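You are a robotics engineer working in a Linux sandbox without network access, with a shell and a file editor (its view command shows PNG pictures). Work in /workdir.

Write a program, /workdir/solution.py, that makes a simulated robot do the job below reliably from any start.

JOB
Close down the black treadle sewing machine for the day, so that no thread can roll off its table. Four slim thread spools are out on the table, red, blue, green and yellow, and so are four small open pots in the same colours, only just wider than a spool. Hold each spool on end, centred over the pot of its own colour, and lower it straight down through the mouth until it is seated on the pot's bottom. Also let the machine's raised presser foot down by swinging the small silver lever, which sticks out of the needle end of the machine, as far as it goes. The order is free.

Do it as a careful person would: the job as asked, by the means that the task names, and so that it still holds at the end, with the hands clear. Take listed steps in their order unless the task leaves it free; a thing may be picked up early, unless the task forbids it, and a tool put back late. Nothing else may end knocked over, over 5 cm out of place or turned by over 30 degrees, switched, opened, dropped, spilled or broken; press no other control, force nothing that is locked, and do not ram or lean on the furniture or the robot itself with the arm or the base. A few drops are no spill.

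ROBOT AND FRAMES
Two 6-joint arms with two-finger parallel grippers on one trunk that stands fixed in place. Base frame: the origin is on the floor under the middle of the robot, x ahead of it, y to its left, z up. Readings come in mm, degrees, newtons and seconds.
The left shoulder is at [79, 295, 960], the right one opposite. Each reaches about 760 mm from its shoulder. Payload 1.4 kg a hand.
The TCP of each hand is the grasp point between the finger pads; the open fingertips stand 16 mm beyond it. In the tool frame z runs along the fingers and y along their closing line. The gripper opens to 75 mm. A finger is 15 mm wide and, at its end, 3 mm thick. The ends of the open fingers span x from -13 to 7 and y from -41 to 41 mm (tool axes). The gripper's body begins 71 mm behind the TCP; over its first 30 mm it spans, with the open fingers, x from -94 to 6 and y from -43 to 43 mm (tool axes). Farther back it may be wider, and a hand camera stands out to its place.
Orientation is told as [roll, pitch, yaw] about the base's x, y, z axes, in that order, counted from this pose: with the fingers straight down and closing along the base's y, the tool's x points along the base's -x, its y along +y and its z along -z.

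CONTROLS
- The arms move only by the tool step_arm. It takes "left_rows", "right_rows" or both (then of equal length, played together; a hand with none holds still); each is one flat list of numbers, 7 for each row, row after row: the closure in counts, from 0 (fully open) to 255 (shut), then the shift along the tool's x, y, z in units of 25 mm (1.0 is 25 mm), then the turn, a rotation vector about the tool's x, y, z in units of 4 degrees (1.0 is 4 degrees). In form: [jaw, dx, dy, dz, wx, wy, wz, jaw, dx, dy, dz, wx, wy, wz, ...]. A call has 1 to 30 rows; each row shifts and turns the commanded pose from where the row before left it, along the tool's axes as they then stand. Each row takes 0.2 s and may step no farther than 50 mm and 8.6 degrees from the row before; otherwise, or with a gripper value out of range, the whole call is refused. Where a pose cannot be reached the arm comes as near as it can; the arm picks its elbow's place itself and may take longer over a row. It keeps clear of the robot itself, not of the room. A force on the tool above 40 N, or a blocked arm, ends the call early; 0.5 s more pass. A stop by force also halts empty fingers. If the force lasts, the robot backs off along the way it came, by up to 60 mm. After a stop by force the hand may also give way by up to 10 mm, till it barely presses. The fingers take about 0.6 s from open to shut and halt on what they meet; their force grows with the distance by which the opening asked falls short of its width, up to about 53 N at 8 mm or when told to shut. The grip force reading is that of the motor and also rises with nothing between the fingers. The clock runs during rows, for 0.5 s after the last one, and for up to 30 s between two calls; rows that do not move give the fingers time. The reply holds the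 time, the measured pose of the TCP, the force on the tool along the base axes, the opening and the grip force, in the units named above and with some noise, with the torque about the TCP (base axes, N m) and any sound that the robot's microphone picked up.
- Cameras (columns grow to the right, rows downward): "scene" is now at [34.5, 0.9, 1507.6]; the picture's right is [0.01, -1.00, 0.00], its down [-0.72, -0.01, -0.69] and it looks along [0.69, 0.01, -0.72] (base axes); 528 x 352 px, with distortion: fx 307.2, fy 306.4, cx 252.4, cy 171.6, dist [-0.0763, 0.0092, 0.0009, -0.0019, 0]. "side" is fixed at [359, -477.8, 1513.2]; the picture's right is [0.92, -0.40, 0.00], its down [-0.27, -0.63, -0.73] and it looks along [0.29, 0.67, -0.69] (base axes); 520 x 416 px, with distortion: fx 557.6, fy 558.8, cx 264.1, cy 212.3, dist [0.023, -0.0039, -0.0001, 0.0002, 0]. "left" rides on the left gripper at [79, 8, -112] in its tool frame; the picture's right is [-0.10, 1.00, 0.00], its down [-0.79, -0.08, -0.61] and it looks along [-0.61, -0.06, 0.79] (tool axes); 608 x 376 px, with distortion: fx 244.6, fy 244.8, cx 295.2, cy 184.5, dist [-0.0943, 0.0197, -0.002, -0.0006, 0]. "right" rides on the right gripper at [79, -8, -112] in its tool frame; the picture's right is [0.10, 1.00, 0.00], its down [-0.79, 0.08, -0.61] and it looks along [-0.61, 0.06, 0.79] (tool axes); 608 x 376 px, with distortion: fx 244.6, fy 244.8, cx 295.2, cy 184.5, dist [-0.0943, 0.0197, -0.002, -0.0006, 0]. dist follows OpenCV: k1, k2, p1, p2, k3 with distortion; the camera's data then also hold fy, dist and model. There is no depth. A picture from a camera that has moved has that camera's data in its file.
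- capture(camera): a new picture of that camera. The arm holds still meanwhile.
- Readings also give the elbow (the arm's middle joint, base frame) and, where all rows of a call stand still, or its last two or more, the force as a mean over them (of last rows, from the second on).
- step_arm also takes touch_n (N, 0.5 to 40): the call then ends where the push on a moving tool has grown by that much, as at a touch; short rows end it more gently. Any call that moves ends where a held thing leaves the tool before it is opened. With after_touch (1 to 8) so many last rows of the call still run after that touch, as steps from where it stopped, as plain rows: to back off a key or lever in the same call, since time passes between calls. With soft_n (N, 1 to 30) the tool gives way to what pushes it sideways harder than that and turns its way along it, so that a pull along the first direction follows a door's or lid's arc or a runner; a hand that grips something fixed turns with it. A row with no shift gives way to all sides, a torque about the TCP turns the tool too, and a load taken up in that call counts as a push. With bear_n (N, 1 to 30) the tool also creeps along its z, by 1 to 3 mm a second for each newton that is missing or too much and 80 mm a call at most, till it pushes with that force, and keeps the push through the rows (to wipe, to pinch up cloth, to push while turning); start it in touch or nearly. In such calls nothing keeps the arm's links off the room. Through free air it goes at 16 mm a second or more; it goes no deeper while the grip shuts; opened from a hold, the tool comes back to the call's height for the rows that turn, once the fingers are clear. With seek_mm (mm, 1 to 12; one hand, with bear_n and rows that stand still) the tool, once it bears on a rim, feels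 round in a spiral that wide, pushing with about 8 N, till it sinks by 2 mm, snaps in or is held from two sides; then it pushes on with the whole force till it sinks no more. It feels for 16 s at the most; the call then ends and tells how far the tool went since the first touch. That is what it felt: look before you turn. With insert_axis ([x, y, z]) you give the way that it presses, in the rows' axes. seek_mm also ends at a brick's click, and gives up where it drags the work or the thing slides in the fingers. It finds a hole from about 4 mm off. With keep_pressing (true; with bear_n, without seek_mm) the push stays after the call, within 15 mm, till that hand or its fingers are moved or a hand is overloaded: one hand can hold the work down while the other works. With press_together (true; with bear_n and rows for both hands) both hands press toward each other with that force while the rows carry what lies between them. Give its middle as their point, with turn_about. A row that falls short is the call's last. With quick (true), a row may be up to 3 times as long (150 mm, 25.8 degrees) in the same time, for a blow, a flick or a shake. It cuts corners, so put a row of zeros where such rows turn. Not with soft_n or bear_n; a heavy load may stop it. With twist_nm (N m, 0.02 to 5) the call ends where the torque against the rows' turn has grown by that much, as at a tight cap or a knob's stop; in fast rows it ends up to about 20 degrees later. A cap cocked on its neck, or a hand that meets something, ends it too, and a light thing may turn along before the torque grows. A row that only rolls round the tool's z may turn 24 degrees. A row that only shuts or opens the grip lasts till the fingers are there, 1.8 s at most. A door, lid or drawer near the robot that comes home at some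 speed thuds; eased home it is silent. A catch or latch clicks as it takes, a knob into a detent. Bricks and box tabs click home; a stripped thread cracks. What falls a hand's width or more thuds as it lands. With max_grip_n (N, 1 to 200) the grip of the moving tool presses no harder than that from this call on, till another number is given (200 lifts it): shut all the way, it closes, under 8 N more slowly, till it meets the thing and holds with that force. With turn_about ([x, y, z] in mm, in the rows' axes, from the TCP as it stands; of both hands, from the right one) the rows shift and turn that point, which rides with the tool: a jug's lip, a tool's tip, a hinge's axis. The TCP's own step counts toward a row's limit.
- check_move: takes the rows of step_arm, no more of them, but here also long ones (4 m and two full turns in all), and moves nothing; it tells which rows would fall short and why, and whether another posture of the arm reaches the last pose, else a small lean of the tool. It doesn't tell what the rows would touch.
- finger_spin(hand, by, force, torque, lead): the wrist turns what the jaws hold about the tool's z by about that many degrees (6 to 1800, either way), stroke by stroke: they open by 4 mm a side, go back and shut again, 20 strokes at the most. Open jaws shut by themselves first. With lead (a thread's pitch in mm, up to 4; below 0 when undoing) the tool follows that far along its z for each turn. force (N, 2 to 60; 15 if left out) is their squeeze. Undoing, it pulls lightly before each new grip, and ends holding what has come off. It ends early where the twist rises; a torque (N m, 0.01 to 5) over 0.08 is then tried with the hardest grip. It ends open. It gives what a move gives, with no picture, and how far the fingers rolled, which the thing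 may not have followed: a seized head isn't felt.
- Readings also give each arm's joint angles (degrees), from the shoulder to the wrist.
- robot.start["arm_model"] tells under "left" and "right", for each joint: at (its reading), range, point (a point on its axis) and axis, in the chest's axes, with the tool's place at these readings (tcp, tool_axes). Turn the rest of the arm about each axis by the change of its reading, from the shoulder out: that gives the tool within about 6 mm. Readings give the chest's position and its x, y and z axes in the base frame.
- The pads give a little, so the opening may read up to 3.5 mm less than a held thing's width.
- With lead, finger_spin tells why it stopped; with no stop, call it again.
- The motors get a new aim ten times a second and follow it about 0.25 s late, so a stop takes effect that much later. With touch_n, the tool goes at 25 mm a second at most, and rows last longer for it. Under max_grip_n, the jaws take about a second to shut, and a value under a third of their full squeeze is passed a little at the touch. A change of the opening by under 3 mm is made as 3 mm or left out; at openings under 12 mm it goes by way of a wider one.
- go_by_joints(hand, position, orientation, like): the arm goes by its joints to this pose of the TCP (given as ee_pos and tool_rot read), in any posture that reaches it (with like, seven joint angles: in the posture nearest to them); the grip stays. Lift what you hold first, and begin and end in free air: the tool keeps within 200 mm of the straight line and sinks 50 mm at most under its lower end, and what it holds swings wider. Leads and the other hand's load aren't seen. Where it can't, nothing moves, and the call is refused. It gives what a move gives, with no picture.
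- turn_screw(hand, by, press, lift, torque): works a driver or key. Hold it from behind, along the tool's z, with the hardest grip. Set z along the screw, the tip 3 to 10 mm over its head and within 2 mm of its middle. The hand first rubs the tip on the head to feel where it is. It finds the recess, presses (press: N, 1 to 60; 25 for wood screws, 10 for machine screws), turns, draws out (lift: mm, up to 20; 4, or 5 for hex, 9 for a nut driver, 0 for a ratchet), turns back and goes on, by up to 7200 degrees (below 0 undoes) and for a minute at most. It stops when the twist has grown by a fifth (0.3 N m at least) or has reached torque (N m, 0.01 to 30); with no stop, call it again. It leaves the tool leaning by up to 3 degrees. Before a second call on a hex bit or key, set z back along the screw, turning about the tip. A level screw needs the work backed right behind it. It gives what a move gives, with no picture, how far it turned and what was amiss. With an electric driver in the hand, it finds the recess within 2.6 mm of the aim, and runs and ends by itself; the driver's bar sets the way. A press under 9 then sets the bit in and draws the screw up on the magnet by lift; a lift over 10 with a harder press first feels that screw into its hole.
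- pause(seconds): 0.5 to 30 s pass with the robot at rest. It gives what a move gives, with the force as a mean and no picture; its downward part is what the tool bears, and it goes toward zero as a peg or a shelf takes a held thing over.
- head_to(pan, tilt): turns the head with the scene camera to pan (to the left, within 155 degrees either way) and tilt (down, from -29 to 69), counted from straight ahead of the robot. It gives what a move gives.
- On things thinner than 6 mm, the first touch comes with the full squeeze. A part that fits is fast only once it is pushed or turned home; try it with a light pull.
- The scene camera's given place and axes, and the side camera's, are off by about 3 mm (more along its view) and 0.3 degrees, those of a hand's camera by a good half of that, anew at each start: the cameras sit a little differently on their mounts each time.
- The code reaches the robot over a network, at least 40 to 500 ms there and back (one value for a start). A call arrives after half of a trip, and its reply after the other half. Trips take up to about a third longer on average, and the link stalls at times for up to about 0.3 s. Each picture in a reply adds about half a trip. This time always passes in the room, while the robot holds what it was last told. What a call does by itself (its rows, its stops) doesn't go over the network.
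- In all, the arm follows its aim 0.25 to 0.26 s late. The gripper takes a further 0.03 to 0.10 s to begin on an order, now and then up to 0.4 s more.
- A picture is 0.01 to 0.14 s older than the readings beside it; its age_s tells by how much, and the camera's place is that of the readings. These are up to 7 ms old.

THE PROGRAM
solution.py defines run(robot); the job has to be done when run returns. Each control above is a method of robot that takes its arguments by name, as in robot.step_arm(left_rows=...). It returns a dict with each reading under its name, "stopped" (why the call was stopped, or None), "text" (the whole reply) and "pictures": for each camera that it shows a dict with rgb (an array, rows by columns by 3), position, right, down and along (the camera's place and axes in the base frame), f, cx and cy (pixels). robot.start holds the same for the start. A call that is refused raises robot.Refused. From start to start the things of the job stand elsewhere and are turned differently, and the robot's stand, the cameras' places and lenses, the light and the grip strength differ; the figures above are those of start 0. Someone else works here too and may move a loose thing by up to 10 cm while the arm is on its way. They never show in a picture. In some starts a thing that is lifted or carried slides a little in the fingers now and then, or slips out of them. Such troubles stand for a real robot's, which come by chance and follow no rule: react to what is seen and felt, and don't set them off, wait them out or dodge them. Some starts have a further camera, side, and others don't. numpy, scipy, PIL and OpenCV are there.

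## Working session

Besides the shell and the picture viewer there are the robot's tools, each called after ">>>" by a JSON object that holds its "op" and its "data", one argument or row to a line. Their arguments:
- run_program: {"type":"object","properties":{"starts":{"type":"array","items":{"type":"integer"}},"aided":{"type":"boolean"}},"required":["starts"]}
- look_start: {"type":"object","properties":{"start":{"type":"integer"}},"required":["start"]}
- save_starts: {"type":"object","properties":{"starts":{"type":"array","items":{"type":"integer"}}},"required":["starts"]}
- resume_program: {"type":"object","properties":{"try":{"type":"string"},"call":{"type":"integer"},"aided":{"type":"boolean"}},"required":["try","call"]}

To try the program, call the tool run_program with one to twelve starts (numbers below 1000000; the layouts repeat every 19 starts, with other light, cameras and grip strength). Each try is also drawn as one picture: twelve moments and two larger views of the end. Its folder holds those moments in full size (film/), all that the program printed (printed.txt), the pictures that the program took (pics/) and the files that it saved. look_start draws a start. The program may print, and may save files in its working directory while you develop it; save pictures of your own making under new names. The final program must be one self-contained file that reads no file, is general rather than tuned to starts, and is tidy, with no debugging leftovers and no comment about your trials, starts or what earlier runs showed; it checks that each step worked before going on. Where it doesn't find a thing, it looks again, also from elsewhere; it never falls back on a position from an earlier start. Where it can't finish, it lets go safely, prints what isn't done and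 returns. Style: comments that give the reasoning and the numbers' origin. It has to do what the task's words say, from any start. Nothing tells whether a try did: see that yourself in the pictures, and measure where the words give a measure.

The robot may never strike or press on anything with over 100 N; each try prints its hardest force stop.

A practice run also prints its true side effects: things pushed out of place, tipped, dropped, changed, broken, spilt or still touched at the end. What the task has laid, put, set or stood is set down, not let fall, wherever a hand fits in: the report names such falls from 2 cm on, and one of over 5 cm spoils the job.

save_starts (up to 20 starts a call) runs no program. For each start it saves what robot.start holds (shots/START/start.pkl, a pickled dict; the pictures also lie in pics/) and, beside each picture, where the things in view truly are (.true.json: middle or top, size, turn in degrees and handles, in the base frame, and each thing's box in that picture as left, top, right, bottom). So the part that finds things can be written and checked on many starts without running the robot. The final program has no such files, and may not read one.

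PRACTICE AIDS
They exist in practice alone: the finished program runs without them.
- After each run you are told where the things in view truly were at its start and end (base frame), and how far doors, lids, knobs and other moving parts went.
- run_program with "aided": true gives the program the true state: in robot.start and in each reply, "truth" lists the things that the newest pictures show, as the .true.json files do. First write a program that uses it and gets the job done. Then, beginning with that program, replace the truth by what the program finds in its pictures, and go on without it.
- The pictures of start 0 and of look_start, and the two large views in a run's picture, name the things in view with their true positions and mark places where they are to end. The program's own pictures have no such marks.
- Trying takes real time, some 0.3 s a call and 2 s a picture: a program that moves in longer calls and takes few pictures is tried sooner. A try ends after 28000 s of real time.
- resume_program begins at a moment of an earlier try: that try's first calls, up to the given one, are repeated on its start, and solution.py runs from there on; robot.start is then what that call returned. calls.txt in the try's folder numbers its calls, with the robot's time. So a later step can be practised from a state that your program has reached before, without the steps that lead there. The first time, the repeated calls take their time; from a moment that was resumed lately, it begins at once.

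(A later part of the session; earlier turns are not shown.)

```bash
cd /workdir && sed -n 496,860p solution.py
```

```text
class Thing:
    """A spool, a pot or the machine. Its pose is anchor, then six entries of the state. The
    anchor is in the base frame, or in that of the holding arm's camera, or of the pot it is in."""

    def __init__(self, kind, colour, first):
        self.kind, self.colour, self.state = kind, colour, np.arange(first, first + 6)
        self.name = "machine" if kind == "machine" else f"{colour} {kind}"
        self.lose()

    def lose(self):
        self.anchor = self.holder = self.pot = None

    @property
    def known(self):
        return self.anchor is not None and (self.pot is None or self.pot.known)


class World:
    """Kalman filter over the errors of the robot's readings and the poses of the things."""

    # Standard deviations, from comparing the joint readings with poses fitted to pictures.
    OFFSET = np.array([0.7, 0.7, 0.7, 1.5, 2.5, 3.0])     # each joint's steady error
    PLAY = np.array([0.1, 0.15, 0.15, 0.3, 0.35, 0.35])   # its backlash and flex,
    PLAY_TRAVEL = np.array([2, 8, 8, 8, 2, 2.0])          # renewed over this much travel
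    MOUNT = np.array([1, 1, 1, 0.4, 0.4, 0.4])
    HEAD = np.array([2.5, 2.5, 4, 0.3, 0.3, 0.3])
    STANDING = np.array([1, 1, 0, 0, 0, 0.0])

    def __init__(self, robot, arms):
        self.robot, self.arms = robot, arms
        self.head = np.arange(6)
        self.errors = {"left": np.arange(6, 24).reshape(3, 6),    # offset, play, mount
                       "right": np.arange(24, 42).reshape(3, 6)}
        self.spools = {c: Thing("spool", c, 42 + 6 * k) for k, c in enumerate(COLOURS)}
        self.pots = {c: Thing("pot", c, 66 + 6 * k) for k, c in enumerate(COLOURS)}
        self.machine = Thing("machine", "dark", 90)
        self.jar_sight = None  # the head's pose as read, and the jar's rim in that frame
        # Blur lets the pale table eat into every outline, by about 0.4 px as the camera may be.
        self.swelling = {"scene": 96, "left": 97, "right": 98}
        arm = np.r_[self.OFFSET, self.PLAY, self.MOUNT]
        self.x = np.r_[np.zeros(96), [-0.4] * 3]
        self.P = np.diag(np.r_[self.HEAD, arm, arm, np.zeros(54), [0.2] * 3] ** 2)
        self.last_q = {side: arm.q for side, arm in arms.items()}
        self.random = np.random.default_rng(0)
        self.tables = dict.fromkeys(("scene", *arms), TABLE_LOGS)  # as each camera saw it last
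        self.picture = None

    @property
    def things(self):
        return [t for t in (*self.spools.values(), *self.pots.values()) if t.known]

    @property
    def jar(self):
        """Foot of the jar, or None. A hand may have to pass it by 10 mm, so its place follows
        the head's errors as they become known."""
        if self.jar_sight is None:
            return None
        head = self.jar_sight[0] @ twist(self.x[self.head])
        eye, ray = head[:3, 3], head[:3, :3] @ self.jar_sight[1]
        return eye + ray * (TABLE + JAR_RIM_H - eye[2]) / ray[2] - JAR_RIM_H * UP

    # ---- poses under a state
    def camera(self, name, x=None):
        x = self.x if x is None else x
        if name == "scene":
            return self.picture.pose @ twist(x[self.head])
        arm, (offset, play, mount) = self.arms[name], x[self.errors[name]]
        return arm.fk(arm.q + offset + play) @ arm.mount @ twist(mount)

    def tool(self, arm):
        """Where the TCP truly is: the fingers are taken to sit rigidly before the camera."""
        return self.camera(arm.side) @ inverse(arm.mount)

    def joints_for(self, arm, pose):
        """The joint readings at which the TCP truly has this pose."""
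        offset, play, mount = self.x[self.errors[arm.side]]
        return arm.ik(pose @ arm.mount @ inverse(arm.mount @ twist(mount))) - offset - play

    def tool_at(self, arm, q):
        offset, play, mount = self.x[self.errors[arm.side]]
        return arm.fk(q + offset + play) @ arm.mount @ twist(mount) @ inverse(arm.mount)

    def pose(self, thing, x=None):
        x = self.x if x is None else x
        pose = thing.anchor @ twist(x[thing.state])
        if thing.pot:
            return self.pose(thing.pot, x) @ pose
        return self.camera(thing.holder, x) @ pose if thing.holder else pose

    def foot(self, thing):
        return self.pose(thing)[:3, 3]

    def on_table(self, points, margin=4):
        """Which points lie over the open table before and beside the machine."""
        x, y, _ = apply(inverse(self.pose(self.machine)), points).T
        free = (y < BED_Y[0] - margin) | ((x < BED_X[0] - margin) & (y < 20))
        if self.jar is not None:
            free &= np.linalg.norm((points - self.jar)[:, :2], axis=1) > JAR_R
        return free & (abs(x) < 420) & (y > TABLE_FRONT + margin)

    # ---- changes of the state
    def place(self, thing, pose, spread):
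        """Start a thing's estimate afresh at this pose in the base frame."""
        thing.lose()
        thing.anchor = pose
        self.x[thing.state] = 0
        self.P[thing.state, :] = self.P[:, thing.state] = 0
        self.loosen(thing, spread)

    def seat(self, spool):
        """Let a spool stand in its pot, at a height that the next looks have to confirm."""
        self.place(spool, frame(POT_FLOOR * UP), [0.8, 0.8, 4, 1.5, 1.5, 0])
        spool.pot = self.pots[spool.colour]

    def loosen(self, thing, spread):
        """Allow for a move by this much. A held spool swings about the grip."""
        ways = np.eye(6) * spread
        if thing.holder:
            ways[:3] += np.cross(GRIP_POINT, np.radians(ways[3:]), axisb=0, axisc=0)
        self.P[np.ix_(thing.state, thing.state)] += ways @ ways.T

    def attach(self, thing, side):
        """Let a thing ride with a hand, keeping what is known of its pose. Its y axis is
        turned along the closing line, so that its ways of sliding are entries of the state."""
        self.follow_arms()
        pose = self.pose(thing)
        y = pose[:3, :3].T @ self.tool(self.arms[side])[:3, 1]
        spin = twist(np.r_[0, 0, 0, 0, 0, np.degrees(np.arctan2(-y[0], y[1]))])
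        anchor = inverse(self.camera(side)) @ pose @ spin

        def in_hand(x):
            return untwist(inverse(self.camera(side, x) @ anchor) @ self.pose(thing, x) @ spin)

        change = np.eye(len(self.x))
        change[thing.state] = jacobian(in_hand, self.x, self.columns(side, [thing]))[1]
        self.P = change @ self.P @ change.T
        self.x[thing.state] = 0
        thing.anchor, thing.holder = anchor, side

    def follow_arms(self):
        for side, arm in self.arms.items():
            keep = np.exp(-abs(arm.q - self.last_q[side]) / self.PLAY_TRAVEL)
            play = self.errors[side][1]
            self.x[play] *= keep
            self.P[play, :] *= keep[:, None]
            self.P[:, play] *= keep
            self.P[play, play] += (1 - keep ** 2) * self.PLAY ** 2
            self.last_q[side] = arm.q

    def columns(self, name, things):
        """The entries of the state that bear on this camera's view of these things."""
        sides = {name, *(t.holder for t in things)} & set(self.arms)
        parts = ([self.head] * (name == "scene") + [self.errors[s].ravel() for s in sides]
                 + [t.state for t in things] + [t.pot.state for t in things if t.pot])
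        return [k for k in np.concatenate(parts) if self.P[k, k] > 0]

    # ---- looking
    def capture(self, name):
        self.name = name
        self.picture = Picture(self.robot.capture(camera=name)["pictures"][name])
        self.follow_arms()
        if self.machine.known:
            table = self.picture.table(apply(self.seen_from(self.machine), BARE_TABLE))
            self.tables[name] = self.tables[name] if table is None else table
        self.picture.balance(self.tables[name])
        self.blocked = np.zeros((self.picture.height, self.picture.width), np.uint8)
        for side, arm in self.arms.items():
            view = inverse(self.camera(name)) @ self.tool(arm)
            for part, points in hand_points(side, arm.opening).items():
                if side != name or part in ("finger", "other finger", "body"):
                    self.blocked |= self.picture.cover(apply(view, points))

    def seen_from(self, thing, x=None):
        return inverse(self.camera(self.name, x)) @ self.pose(thing, x)

    def clear_views(self, x):
        """For each thing, the pixels where neither a hand nor another thing spoils its edge."""
        poses = {t: self.seen_from(t, x) for t in self.things}
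        covers = {t: self.picture.cover(apply(p, SHAPES[t.kind])) for t, p in poses.items()}
        far = {t: np.linalg.norm(apply(p, 25 * UP)) for t, p in poses.items()}
        views = {}
        for thing in (*self.spools.values(), *self.pots.values(), self.machine):
            hidden = self.blocked * (thing.holder != self.name)
            for other, cover in covers.items():
                if other is not thing and (far[other] < far.get(thing, np.inf)
                                           or other.colour == thing.colour):
                    hidden = hidden | cover
            hidden = cv2.dilate(hidden.astype(np.uint8), np.ones((5, 5), np.uint8))
            hidden[:4], hidden[-4:], hidden[:, :4], hidden[:, -4:] = 1, 1, 1, 1
            views[thing] = 1 - hidden.astype(np.float32)
        return views

    def contours(self, thing, pose, clear):
        """The edges to look for: (map, points in the thing's frame, normals in the picture)."""
        picture, found = self.picture, []
        if thing.kind == "machine":  # the front and the left edge of the black bed
            for ends, along, out in (
                    ([[BED_X[0] + 5, BED_Y[0], 1], [230, BED_Y[0], 1]], [1, 0, 0], [0, -1, 0]),
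                    ([[BED_X[0], BED_Y[0] + 5, 1], [BED_X[0], -10, 1]], [0, 1, 0], [-1, 0, 0])):
                found.append(("dark", *picture.curve(pose, np.linspace(*ends, 40), along, out)))
        else:
            found.append((thing.colour, *picture.outline(pose, thing.kind)))
        eye = inverse(pose)[:3, 3]
        if thing.kind == "spool":  # the pale tube breaks the coloured outline
            clear = clear * (1 - cv2.dilate(picture.cover(apply(pose, SHAPES["core"])),
                                            np.ones((3, 3), np.uint8)))
        looks_in = self.name != "scene" and eye[2] - POT_H > 0.2 * np.hypot(*eye[:2])
        if thing.kind == "pot" and looks_in:
            angles = np.arctan2(eye[1], eye[0]) + np.linspace(-1, 1, 20)  # the mouth's near edge
            out = np.stack([np.cos(angles), np.sin(angles), 0 * angles], 1)
            found.append(("dark", *picture.curve(pose, MOUTH_R * out + POT_H * UP,
                                                 np.cross(UP, out), out)))
        for colour, points, normals in found:
            if len(points):
                pixels = picture.project(apply(pose, points))
                shown = picture.sample(clear, pixels[None])[0] > 0.5
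                if shown.sum() >= 5:
                    yield colour, points[shown], normals[shown], pixels[shown]

    def fit(self, things, x, reaches):
        """Iterated update by the things' edges, beginning at x. Returns the new state, its
        covariance, and for each thing in view the counts of edge points (fitting, sought)."""
        picture, views = self.picture, self.clear_views(x)
        for reach in reaches:
            H, gradient, counts = np.zeros(self.P.shape), np.zeros(len(x)), {}
            for thing in things:
                pose = self.seen_from(thing, x)
                parts = [(points, normals, *picture.edges(colour, pixels, normals, reach))
                         for colour, points, normals, pixels
                         in self.contours(thing, pose, views[thing])]
                if not parts:
                    continue
                points, normals, offsets, telling = (np.concatenate(p) for p in zip(*parts))
                offsets -= x[self.swelling[self.name]]
                counts[thing] = (int((abs(offsets) < 1.5).sum()), int(telling.sum()))
                if np.isfinite(offsets).sum() < max(5, 0.25 * telling.sum()):
                    continue
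                weights = np.nan_to_num(1 / (1 + (offsets / (0.35 * reach)) ** 2)) / 0.8 ** 2
                by_pose = jacobian(lambda v: (picture.project(apply(pose @ twist(v), points))
                                              * normals).sum(axis=1), np.zeros(6), range(6))[1]
                J = by_pose @ jacobian(lambda y: untwist(inverse(pose) @ self.seen_from(thing, y)),
                                       x, self.columns(self.name, [thing]))[1]
                J[:, self.swelling[self.name]] = 1
                # Errors that a whole outline shares: a shift and a swelling by gloss and blur,
                # a little of its size, and a width, a taper and a length that depend on its
                # facets. In its own hand's camera a spool shows the same errors every time.
                round_thing, along = thing.kind != "machine", points[:, 2] / 25 - 1
                width = 0.015 * (by_pose[:, :2] * points[:, :2]).sum(axis=1) * round_thing
                shape = np.column_stack([np.full(len(points), 0.3), width, width * along,
                                         0.3 * by_pose[:, 2] * along * round_thing])
                shape *= 4 if thing.holder == self.name else 1
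                shared = np.column_stack([0.25 * normals, shape,
                                          0.003 * by_pose[:, :3] @ inverse(pose)[:3, 3]])
                weighted = shared * weights[:, None]
                W = np.diag(weights) - weighted @ np.linalg.solve(
                    shared.T @ weighted + np.eye(shared.shape[1]), weighted.T)
                H += J.T @ W @ J
                gradient += J.T @ W @ np.nan_to_num(offsets)
            P = np.linalg.solve(np.eye(len(x)) + self.P @ H, self.P)
            x = self.x + P @ (H @ (x - self.x) + gradient)
        return x, (P + P.T) / 2, counts

    def aim(self, things):
        """The state whose hand camera lays the things best over their colours: a random search
        within the camera's uncertainty, for where that is too wide for the search for edges."""
        camera = self.camera(self.name)
        _, J = jacobian(lambda x: untwist(inverse(camera) @ self.camera(self.name, x)),
                        self.x, self.columns(self.name, []))
        spread = J @ self.P @ J.T
        root, best = np.linalg.cholesky(spread), np.zeros(6)
        if np.trace(spread[3:, 3:]) < 1.5 ** 2:
            return self.x
        whole = np.ones((self.picture.height, self.picture.width), np.float32)
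        for width, count in ((1.3, 3000), (0.4, 600), (0.15, 400)):
            guesses = best + width * self.random.standard_normal((count, 6))
            guesses[0] = best
            moves = np.array([inverse(twist(root @ g)) for g in guesses])
            total = -0.02 * (guesses ** 2).sum(axis=1)
            for thing in things:
                poses = moves @ self.seen_from(thing)
                total += self.picture.match(thing.kind, thing.colour, poses[:, :3, 3],
                                            poses[:, :3, 2], whole)[0]
            best = guesses[total.argmax()]
        return self.x + self.P @ J.T @ np.linalg.solve(spread, root @ best)

    def best_of(self, thing, poses, clear, x=None):
        """Scores of guesses at a thing's pose in the base frame."""
        poses = inverse(self.camera(self.name, x)) @ poses
        score, shown = self.picture.match(thing.kind, thing.colour, poses[:, :3, 3],
                                          poses[:, :3, 2], clear)
        return score * (shown > 0.3)

    @staticmethod
    def grid(centre, half, step):
        """Upright poses on a square grid round a point."""
        ticks = np.arange(-half, half + step / 2, step)
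        poses = np.tile(frame(centre), (len(ticks) ** 2, 1, 1))
        poses[:, :2, 3] += list(itertools.product(ticks, ticks))
        return poses

    def refit(self, thing, x, pose, spread):
        """Fit one thing alone, as if moved by this spread, from this pose and with the camera as
        x has it. Changes nothing; returns its counts of edge points and its part of the state."""
        kept = self.x, self.P
        self.x, self.P, start = x, np.zeros(self.P.shape), x.copy()
        self.loosen(thing, spread)
        start[thing.state] = untwist(twist(x[thing.state]) @ inverse(self.pose(thing, x)) @ pose)
        fitted, _, counts = self.fit([thing], start, (8, 5, 3, 2))
        self.x, self.P = kept
        return *counts.get(thing, (0, 0)), fitted[thing.state]

    def recheck(self, thing, x, clear, good, sought):
        """Do a thing's edges fit plainly better somewhere else? Then let it have moved there."""
        pose, gone = self.pose(thing, x), good < 0.45 * sought
        if thing.holder and gone:  # it may have slid, or swung about the grip near its top
            grip, spread = frame(GRIP_POINT), [2.5, 0.5, 5, 1, 7, 0]
            guesses = np.array([pose @ grip @ twist([ahead, 0, up, 0, swing, 0]) @ inverse(grip)
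                                for ahead in (-6, -3, 0, 3, 6) for up in range(-16, 9, 2)
                                for swing in range(-24, 25, 4)])
        elif thing.holder:  # only a slide is sought: its facets alone can look like a swing
            guesses = np.array([pose @ frame(up * UP) for up in range(-16, 9)])
            spread = [1, 0.5, 5, 0.5, 1.5, 0]
        else:
            guesses, spread = self.grid(pose[:3, 3], 120 if gone else 21, 3), 50 * self.STANDING
            guesses = guesses[self.on_table(guesses[:, :3, 3]) | (not gone)]
        scores = self.best_of(thing, np.r_[[pose], guesses], clear, x)[1:]
        starts = [pose] + [guesses[k] for k in np.argsort(scores)[-1:] if scores[k] > 0.5]
        # An outline must not fit better merely by hiding behind something.
        share, state = max(((fits / max(shown, 0.8 * sought, 25), state) for fits, shown, state
                            in (self.refit(thing, x, start, spread) for start in starts)),
                           key=lambda fit: fit[0])
        if share < max(0.65, good / sought + 0.15):
            return False
        self.loosen(thing, spread)
        x[thing.state] = state
        return True

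    def look(self, name):
        """Take a picture and correct the estimate. Returns the things that were seen and those
        that were in clear view but not there."""
        self.capture(name)
        for thing in self.things:  # a held spool may creep; the rest only sway on their facets
            self.loosen(thing, [0.1, 0.05, 0.3, 0.1, 0.4, 0] if thing.holder
                        else 0.05 * self.STANDING)
        standing = [t for t in self.things if not t.holder]
        x = self.x if name == "scene" else self.aim(standing)
        things = self.things + [self.machine] * self.machine.known
        x, P, counts = self.fit(things, x, (9, 6, 4, 2.5, 2))
        views = self.clear_views(x)
        moved = [t for t, (good, sought) in counts.items()
                 if t is not self.machine and not t.pot and t.holder in (None, name)
                 and sought >= 18 and good < 0.78 * sought
                 and self.recheck(t, x, views[t], good, sought)]
        if moved:
            x, P, counts = self.fit(things, x, (7, 5, 3.5, 2.5, 2))
        seen = {t for t, (good, sought) in counts.items() if good >= max(8, 0.45 * sought)}
        missing = {t for t, (good, sought) in counts.items()
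                   if sought >= 25 and good < 0.3 * sought}
        if missing:  # stray edges near a thing that is not there must not bend the estimate
            x, P, _ = self.fit([t for t in things if t not in missing], x, (4, 2.5, 2))
        self.x, self.P = x, P
        return seen, missing


# ---------------------------------------------------------------------------- the survey
```

```bash
cd /workdir && for s in 275905 858642; do echo == $s; cat runs/038_start$s/printed.txt; grep -n "head_to" runs/038_start$s/calls.txt; wc -l runs/038_start$s/calls.txt; ls runs/038_start$s; done; ls shots | tr '\n' ' '; cat t60.py; cat src/z_dev.py
```

```text
== 275905
the green spool is not seated in its pot
5:5 7.4 s head_to
182:182 319.8 s head_to
185:185 322.4 s head_to
188:188 324.9 s head_to
191:191 327.2 s head_to
194:194 329.5 s head_to
289:289 539.3 s head_to
291 runs/038_start275905/calls.txt
calls.txt
film
film.png
pics
printed.txt
solution.py
== 858642
the yellow spool is not seated in its pot
5:5 8.3 s head_to
206:206 419.5 s head_to
209:209 422.6 s head_to
212:212 425.8 s head_to
215:215 428.8 s head_to
218:218 431.7 s head_to
266:266 556.0 s head_to
268 runs/038_start858642/calls.txt
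calls.txt
film
film.png
pics
printed.txt
solution.py
0 1 10 11 12 13 14 15 16 17 18 2 200 201 202 203 204 205 206 207 208 209 210 211 212 213 214 215 216 217 218 219 219850 220 221 222 223 224 225 226 227 228 229 230 231 232 233 234 235 236 237 238 239 275905 3 4 5 6 638049 7 711172 8 858642 9 import sys,os
from PIL import Image,ImageDraw
d,out,cols,scale=sys.argv[1],sys.argv[2],int(sys.argv[3]),float(sys.argv[4])
ims=[]
for n in sys.argv[5:]:
    im=Image.open(f'{d}/pics/{n}.png').convert('RGB'); im=im.resize((int(im.size[0]*scale),int(im.size[1]*scale)),Image.LANCZOS)
    ImageDraw.Draw(im).text((4,4),n,fill=(255,255,0)); ims.append(im)
w,h=max(i.size[0] for i in ims),max(i.size[1] for i in ims)
M=Image.new('RGB',(w*cols,h*((len(ims)+cols-1)//cols)))
for k,im in enumerate(ims): M.paste(im,((k%cols)*w,(k//cols)*h))
M.save(out)


# ======== dev only
import pickle, traceback, time as _time
np.set_printoptions(precision=1, suppress=True, linewidth=250)
_LOG = []; _WALL = {}; _T0 = _time.time()
_TR = None
def note(*a):
    global _TR
    if _TR is None: _TR = open(globals().get('TRACE', 'trace.txt'), 'w')
    print(*a, file=_TR, flush=True)
def _strip(r):
    r = dict(r)
    if r.get('pictures'): r['pictures'] = {k: {**v, 'rgb': cv2.imencode('.png', np.asarray(v['rgb'], np.uint8))[1]} for k, v in r['pictures'].items()}
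    return r
class Spy:
    def __init__(self, robot):
        self.robot, self.start, self.Refused, self.n, self.truth = robot, robot.start, robot.Refused, 0, []
        _LOG.append(('start', {}, _strip(robot.start)))
    def __getattr__(self, name):
        def call(**kw):
            self.n += 1; w0 = _time.time()
            try: r = getattr(self.robot, name)(**kw)
            except self.Refused as e:
                _LOG.append((name, kw, str(e))); note(self.n, name, 'REFUSED', e); raise
            _LOG.append((name, kw, _strip(r))); _WALL.setdefault(name, []).append(_time.time() - w0)
            if r.get('truth'): self.truth = r['truth']
            if name != 'capture':
                lv = [t['now'] for t in self.truth if 'lever' in t['name'] and t['now'] < 49.5]
                side = kw.get('hand') or ('left' if 'left_rows' in kw else 'right')
                extra = {k: v for k, v in kw.items() if 'rows' not in k and k not in ('hand', 'position', 'orientation', 'like')}
                snd = [l for l in r.get('text', '').split('\n') if 'sound' in l.lower() or 'heard' in l.lower()]
                note(self.n, name[:4], side[0].upper(), len(kw.get(side + '_rows', [])) // 7, extra or '', 't%.0f' % r['time'], r[side + '_ee_pos'], 'F', r.get(side + '_mean force') or r[side + '_wrist_force'], 'w', r[side + '_grip_width'], r[side + '_finger_force'], (r['stopped'] or '')[:90], *snd, *(['lever', lv[0], 'est', JOB.lever] if lv else []))
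            return r
        return call
def short(t): return 'M' if t.kind == 'machine' else t.colour[0] + t.kind[0]
def overlay(w):
    p = w.picture; S = 2
    im = cv2.resize(np.asarray(p.data['rgb'], np.uint8), None, fx=S, fy=S, interpolation=cv2.INTER_CUBIC)
    views = w.clear_views(w.x)
    for t in w.things + [w.machine] * (w.machine.anchor is not None):
        for colour, pts, nr, px in w.contours(t, w.seen_from(t), views[t]):
            off = p.edges(colour, px, nr, 2)[0]
            for q, o in zip(px, off): cv2.circle(im, tuple(((q + .5) * S - .5).round().astype(int).tolist()), 1, (255, 255, 255) if abs(o) < 1.5 else (255, 0, 255), -1)
    for arm in w.arms.values():
        if arm.side != w.name:
            for q in p.project(apply(inverse(w.camera(w.name)) @ w.tool(arm), hull(arm))): cv2.circle(im, tuple(((q + .5) * S - .5).round().astype(int).tolist()), 1, (0, 255, 255), -1)
    return im
_fit, _recheck = World.fit, World.recheck
def _dfit(self, things, x, reaches):
    r = _fit(self, things, x, reaches)
    if len(reaches) == 5: self.counts = r[2]
    return r
def _drecheck(self, thing, *a):
    r = _recheck(self, thing, *a)
    if r: self.moved.append(thing)
    return r
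World.fit, World.recheck = _dfit, _drecheck
_look = World.look
def _dlook(self, name):
    t0 = _time.process_time(); before = self.camera(name) if name != 'scene' else None
    self.moved = []
    seen, missing = _look(self, name)
    o = [self.robot.n, 'LOOK', name, ' '.join('%s%s%d/%d' % (short(t), '' if t in seen else '!' if t in missing else '?', *c) for t, c in self.counts.items())]
    if self.moved: o += ['MOVED', [short(t) for t in self.moved]]
    if before is not None: o += ['dcam', untwist(inverse(before) @ self.camera(name)).round(1)]
    for c in COLOURS:
        s, p = self.spools[c], self.pots[c]
        if s.holder and p.anchor is not None:
            f = lambda x: self.pose(s, x)[:3, 3] - self.pose(p, x)[:3, 3]
            B = self.arms[s.holder].heading(); d = B @ f(self.x) - POT_H * UP
            o += ['| rel', d, 'tilt', np.degrees(B[:2] @ self.pose(s)[:3, 2]), 'inhand', apply(inverse(self.tool(self.arms[s.holder])) @ self.pose(s), SPOOL_H * UP)]
    note(*o, '%.1fs' % (_time.process_time() - t0))
    if globals().get('OVER'): OVER(self)
    return seen, missing
World.look = _dlook
def _wrap(name):
    f = getattr(Job, name)
    def g(self, *a, **k):
        note('==', name, *[getattr(x, 'name', None) or getattr(x, 'side', None) or (round(x, 1) if isinstance(x, float) else x) for x in a if not isinstance(x, np.ndarray) and not callable(x)])
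        try: return f(self, *a, **k)
        except Trouble as e: note('TROUBLE in', name, e); raise
        finally:
            if name in ('survey', 'put'): note('   est', *['%s%s' % (short(t), self.world.foot(t)) for t in self.world.things], 'M', self.world.machine.anchor is not None and self.world.foot(self.world.machine), 'jar', self.world.jar)
    setattr(Job, name, g)
for _n in ('survey', 'search', 'take', 'put', 'enter', 'clear_hands', 'lower_foot', 'grip_lever', 'swing_lever', 'set_down', 'stand_up', 'confirm_seated'):
    if hasattr(Job, _n): _wrap(_n)
def run(robot):
    global JOB
    JOB = Job(Spy(robot))
    try: (globals().get('EXPERIMENT') or Job.run)(JOB)
    except Exception as e: note(traceback.format_exc()); print('EXC', repr(e))
    finally:
        note('WALL', round(_time.time() - _T0), 'cpu', round(_time.process_time()), {k: (len(v), round(sum(v))) for k, v in _WALL.items()})
        if not globals().get('REPLAY'): pickle.dump(_LOG, open('log.pkl', 'wb'))
_follow = Arm.follow
def _dfollow(self, path, **k):
    q0, c0 = self.q.copy(), self.command.copy()
    r = _follow(self, path, **k)
    if globals().get('JOINTS'):
        f = lambda v: ' '.join('%6.2f' % x for x in v)
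        note('      want', f(path[-1] - q0), '| got', f(self.q - q0), '| cmd-q', f(self.command - self.q), '| miss', (self.fk(self.q) - self.fk(path[-1]))[:3, 3])
    return r
Arm.follow = _dfollow
```

```bash
cd /workdir && cat > t63.py <<'E'
import sys,glob,os
d=sys.argv[1]; a,b=int(sys.argv[2]),int(sys.argv[3])
calls=[l.split() for l in open(d+'/calls.txt')]
files=[f for f in sorted(glob.glob(d+'/pics/*.png')) if not os.path.basename(f).startswith('000')]
it=iter(files)
for k,c in enumerate(calls):
    f=os.path.basename(next(it))[:-4] if c[-1]=='capture' else ''
    if a<=k+1<=b: print(' '.join(c),f, end=' | ')
print()
E
python3 t63.py runs/038_start275905 150 225; python3 t63.py runs/038_start858642 175 235; ls *.txt | head -30
```

```text
150 260.8 s capture 178_left | 151 261.3 s capture 179_right | 152 263.7 s step_arm  | 153 263.9 s capture 182_left | 154 264.5 s capture 183_right | 155 266.9 s step_arm  | 156 267.1 s capture 185_left | 157 267.6 s capture 186_right | 158 270.4 s step_arm  | 159 273.1 s step_arm  | 160 275.2 s step_arm  | 161 275.4 s capture 191_left | 162 275.9 s capture 192_right | 163 280.2 s step_arm  | 164 280.4 s capture 194_left | 165 280.9 s capture 195_right | 166 284.5 s step_arm  | 167 284.8 s capture 197_left | 168 285.4 s capture 198_right | 169 287.2 s step_arm  | 170 290.1 s step_arm  | 171 290.3 s capture 202_left | 172 291.0 s capture 203_right | 173 292.6 s step_arm  | 174 295.2 s step_arm  | 175 296.5 s step_arm  | 176 297.5 s go_by_joints  | 177 304.2 s step_arm  | 178 308.2 s step_arm  | 179 309.1 s go_by_joints  | 180 315.9 s step_arm  | 181 318.6 s step_arm  | 182 319.8 s head_to  | 183 320.0 s capture 215_scene | 184 320.8 s capture 216_scene | 185 322.4 s head_to  | 186 322.7 s capture 218_scene | 187 323.1 s capture 219_scene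 | 188 324.9 s head_to  | 189 325.2 s capture 221_scene | 190 325.6 s capture 222_scene | 191 327.2 s head_to  | 192 327.5 s capture 224_scene | 193 327.9 s capture 225_scene | 194 329.5 s head_to  | 195 330.5 s go_by_joints  | 196 337.3 s step_arm  | 197 339.0 s step_arm  | 198 339.2 s capture 230_left | 199 339.8 s capture 231_left | 200 340.4 s capture 232_left | 201 341.7 s go_by_joints  | 202 348.4 s step_arm  | 203 350.4 s step_arm  | 204 352.1 s go_by_joints  | 205 358.9 s step_arm  | 206 360.8 s step_arm  | 207 361.0 s capture 240_left | 208 362.8 s step_arm  | 209 363.8 s go_by_joints  | 210 370.6 s step_arm  | 211 375.1 s step_arm  | 212 375.3 s capture 246_right | 213 377.0 s go_by_joints  | 214 381.5 s step_arm  | 215 381.7 s capture 249_right | 216 382.2 s capture 250_left | 217 385.4 s step_arm  | 218 385.6 s capture 252_right | 219 389.0 s step_arm  | 220 389.2 s capture 254_right | 221 389.7 s capture 255_left | 222 393.7 s step_arm  | 223 399.3 s step_arm  | 224 399.6 s capture 259_right | 225 400.0 s capture 260_left | 
175 351.2 s capture 209_left | 176 354.0 s step_arm  | 177 354.4 s capture 211_right | 178 355.1 s capture 212_left | 179 357.9 s step_arm  | 180 358.3 s capture 214_right | 181 359.1 s capture 216_left | 182 362.6 s step_arm  | 183 366.1 s step_arm  | 184 368.4 s step_arm  | 185 368.8 s capture 220_right | 186 369.6 s capture 221_left | 187 374.6 s step_arm  | 188 375.0 s capture 223_right | 189 375.7 s capture 224_left | 190 379.6 s step_arm  | 191 380.1 s capture 227_right | 192 380.8 s capture 228_left | 193 382.9 s step_arm  | 194 386.3 s step_arm  | 195 386.7 s capture 231_right | 196 387.4 s capture 232_left | 197 389.3 s step_arm  | 198 390.8 s step_arm  | 199 393.5 s step_arm  | 200 394.6 s go_by_joints  | 201 401.8 s step_arm  |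 202 408.1 s step_arm  | 203 409.2 s go_by_joints  | 204 416.2 s step_arm  | 205 418.1 s step_arm  | 206 419.5 s head_to  | 207 419.9 s capture 244_scene | 208 420.7 s capture 245_scene | 209 422.6 s head_to  | 210 423.0 s capture 247_scene | 211 423.7 s capture 248_scene | 212 425.8 s head_to  | 213 426.2 s capture 250_scene | 214 426.9 s capture 251_scene | 215 428.8 s head_to  | 216 429.2 s capture 253_scene | 217 429.9 s capture 254_scene | 218 431.7 s head_to  | 219 432.9 s go_by_joints  | 220 439.9 s step_arm  | 221 443.4 s step_arm  | 222 443.8 s capture 259_left | 223 444.5 s capture 260_left | 224 445.3 s capture 261_left | 225 446.7 s go_by_joints  | 226 453.7 s step_arm  | 227 457.2 s step_arm  | 228 461.2 s step_arm  | 229 462.5 s go_by_joints  | 230 469.5 s step_arm  | 231 470.8 s step_arm  | 232 471.2 s capture 270_left | 233 473.8 s go_by_joints  | 234 480.8 s step_arm  | 235 484.9 s step_arm  | 
o.txt
o1.txt
o2.txt
o_219850.txt
o_275905.txt
o_858642.txt
r_219850.txt
r_275905.txt
r_858642.txt
```

```bash
cd /workdir && python3 t60.py runs/038_start275905 v/m1.png 2 1.2 197_left 198_right 202_left 203_right && python3 t60.py runs/038_start858642 v/m2.png 2 1.2 227_right 228_left 231_right 232_left; tail -5 r_275905.txt | cut -c1-300; tail -3 o_275905.txt;  tail -5 r_858642.txt | cut -c1-300; tail -3 o_858642.txt
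```

```text
281 LOOK left M79/80 dcam [ 0.1 -0.1  0.1 -0.   0.   0. ] 0.1s
282 step L 14  t0 [665.01, 177.83, 917.01] F [0.0, -0.5, 0.0] w 17.0 0.0 
284 step L 3  t0 [665.01, 177.83, 917.01] F [0.0, -0.5, 0.0] w 25.88235294117647 0.0 
285 step L 24  t0 [657.76, 237.78, 955.45] F [0.0, -0.5, 0.0] w 25.88235294117647 0.0 
WALL 49 cpu 44 {'step_arm': (120, 0), 'go_by_joints': (25, 0), 'head_to': (6, 0), 'capture': (133, 3)}
the green spool is not seated in its pot
diverged at 283 step_arm None capture left
23 step L 11  t0 [456.29, 118.95, 817.62] F [0.1, 0.6, -0.1] w 44.11764705882353 0.1 
24 LOOK left rs86/89 bs67/69 gs13/16 ys?5/5 rp61/61 bp33/44 yp28/28 M54/54 MOVED ['rs'] dcam [ 0.2  1.4 -0.9 -0.1 -0.1  0. ] 0.4s
25 LOOK right rs30/31 gs31/31 ys46/52 rp79/79 bp48/49 gp65/65 yp74/81 M11/11 dcam [ 0.5 -0.6  1.  -0.1 -0.1 -0. ] 0.2s
26 step L 6  t0 [458.39, 115.79, 816.95] F [0.1, 0.6, -0.1] w 44.11764705882353 0.1 
WALL 12 cpu 8 {'step_arm': (10, 0), 'go_by_joints': (5, 0), 'head_to': (1, 0), 'capture': (10, 0)}
diverged at 27 step_arm None capture left
```

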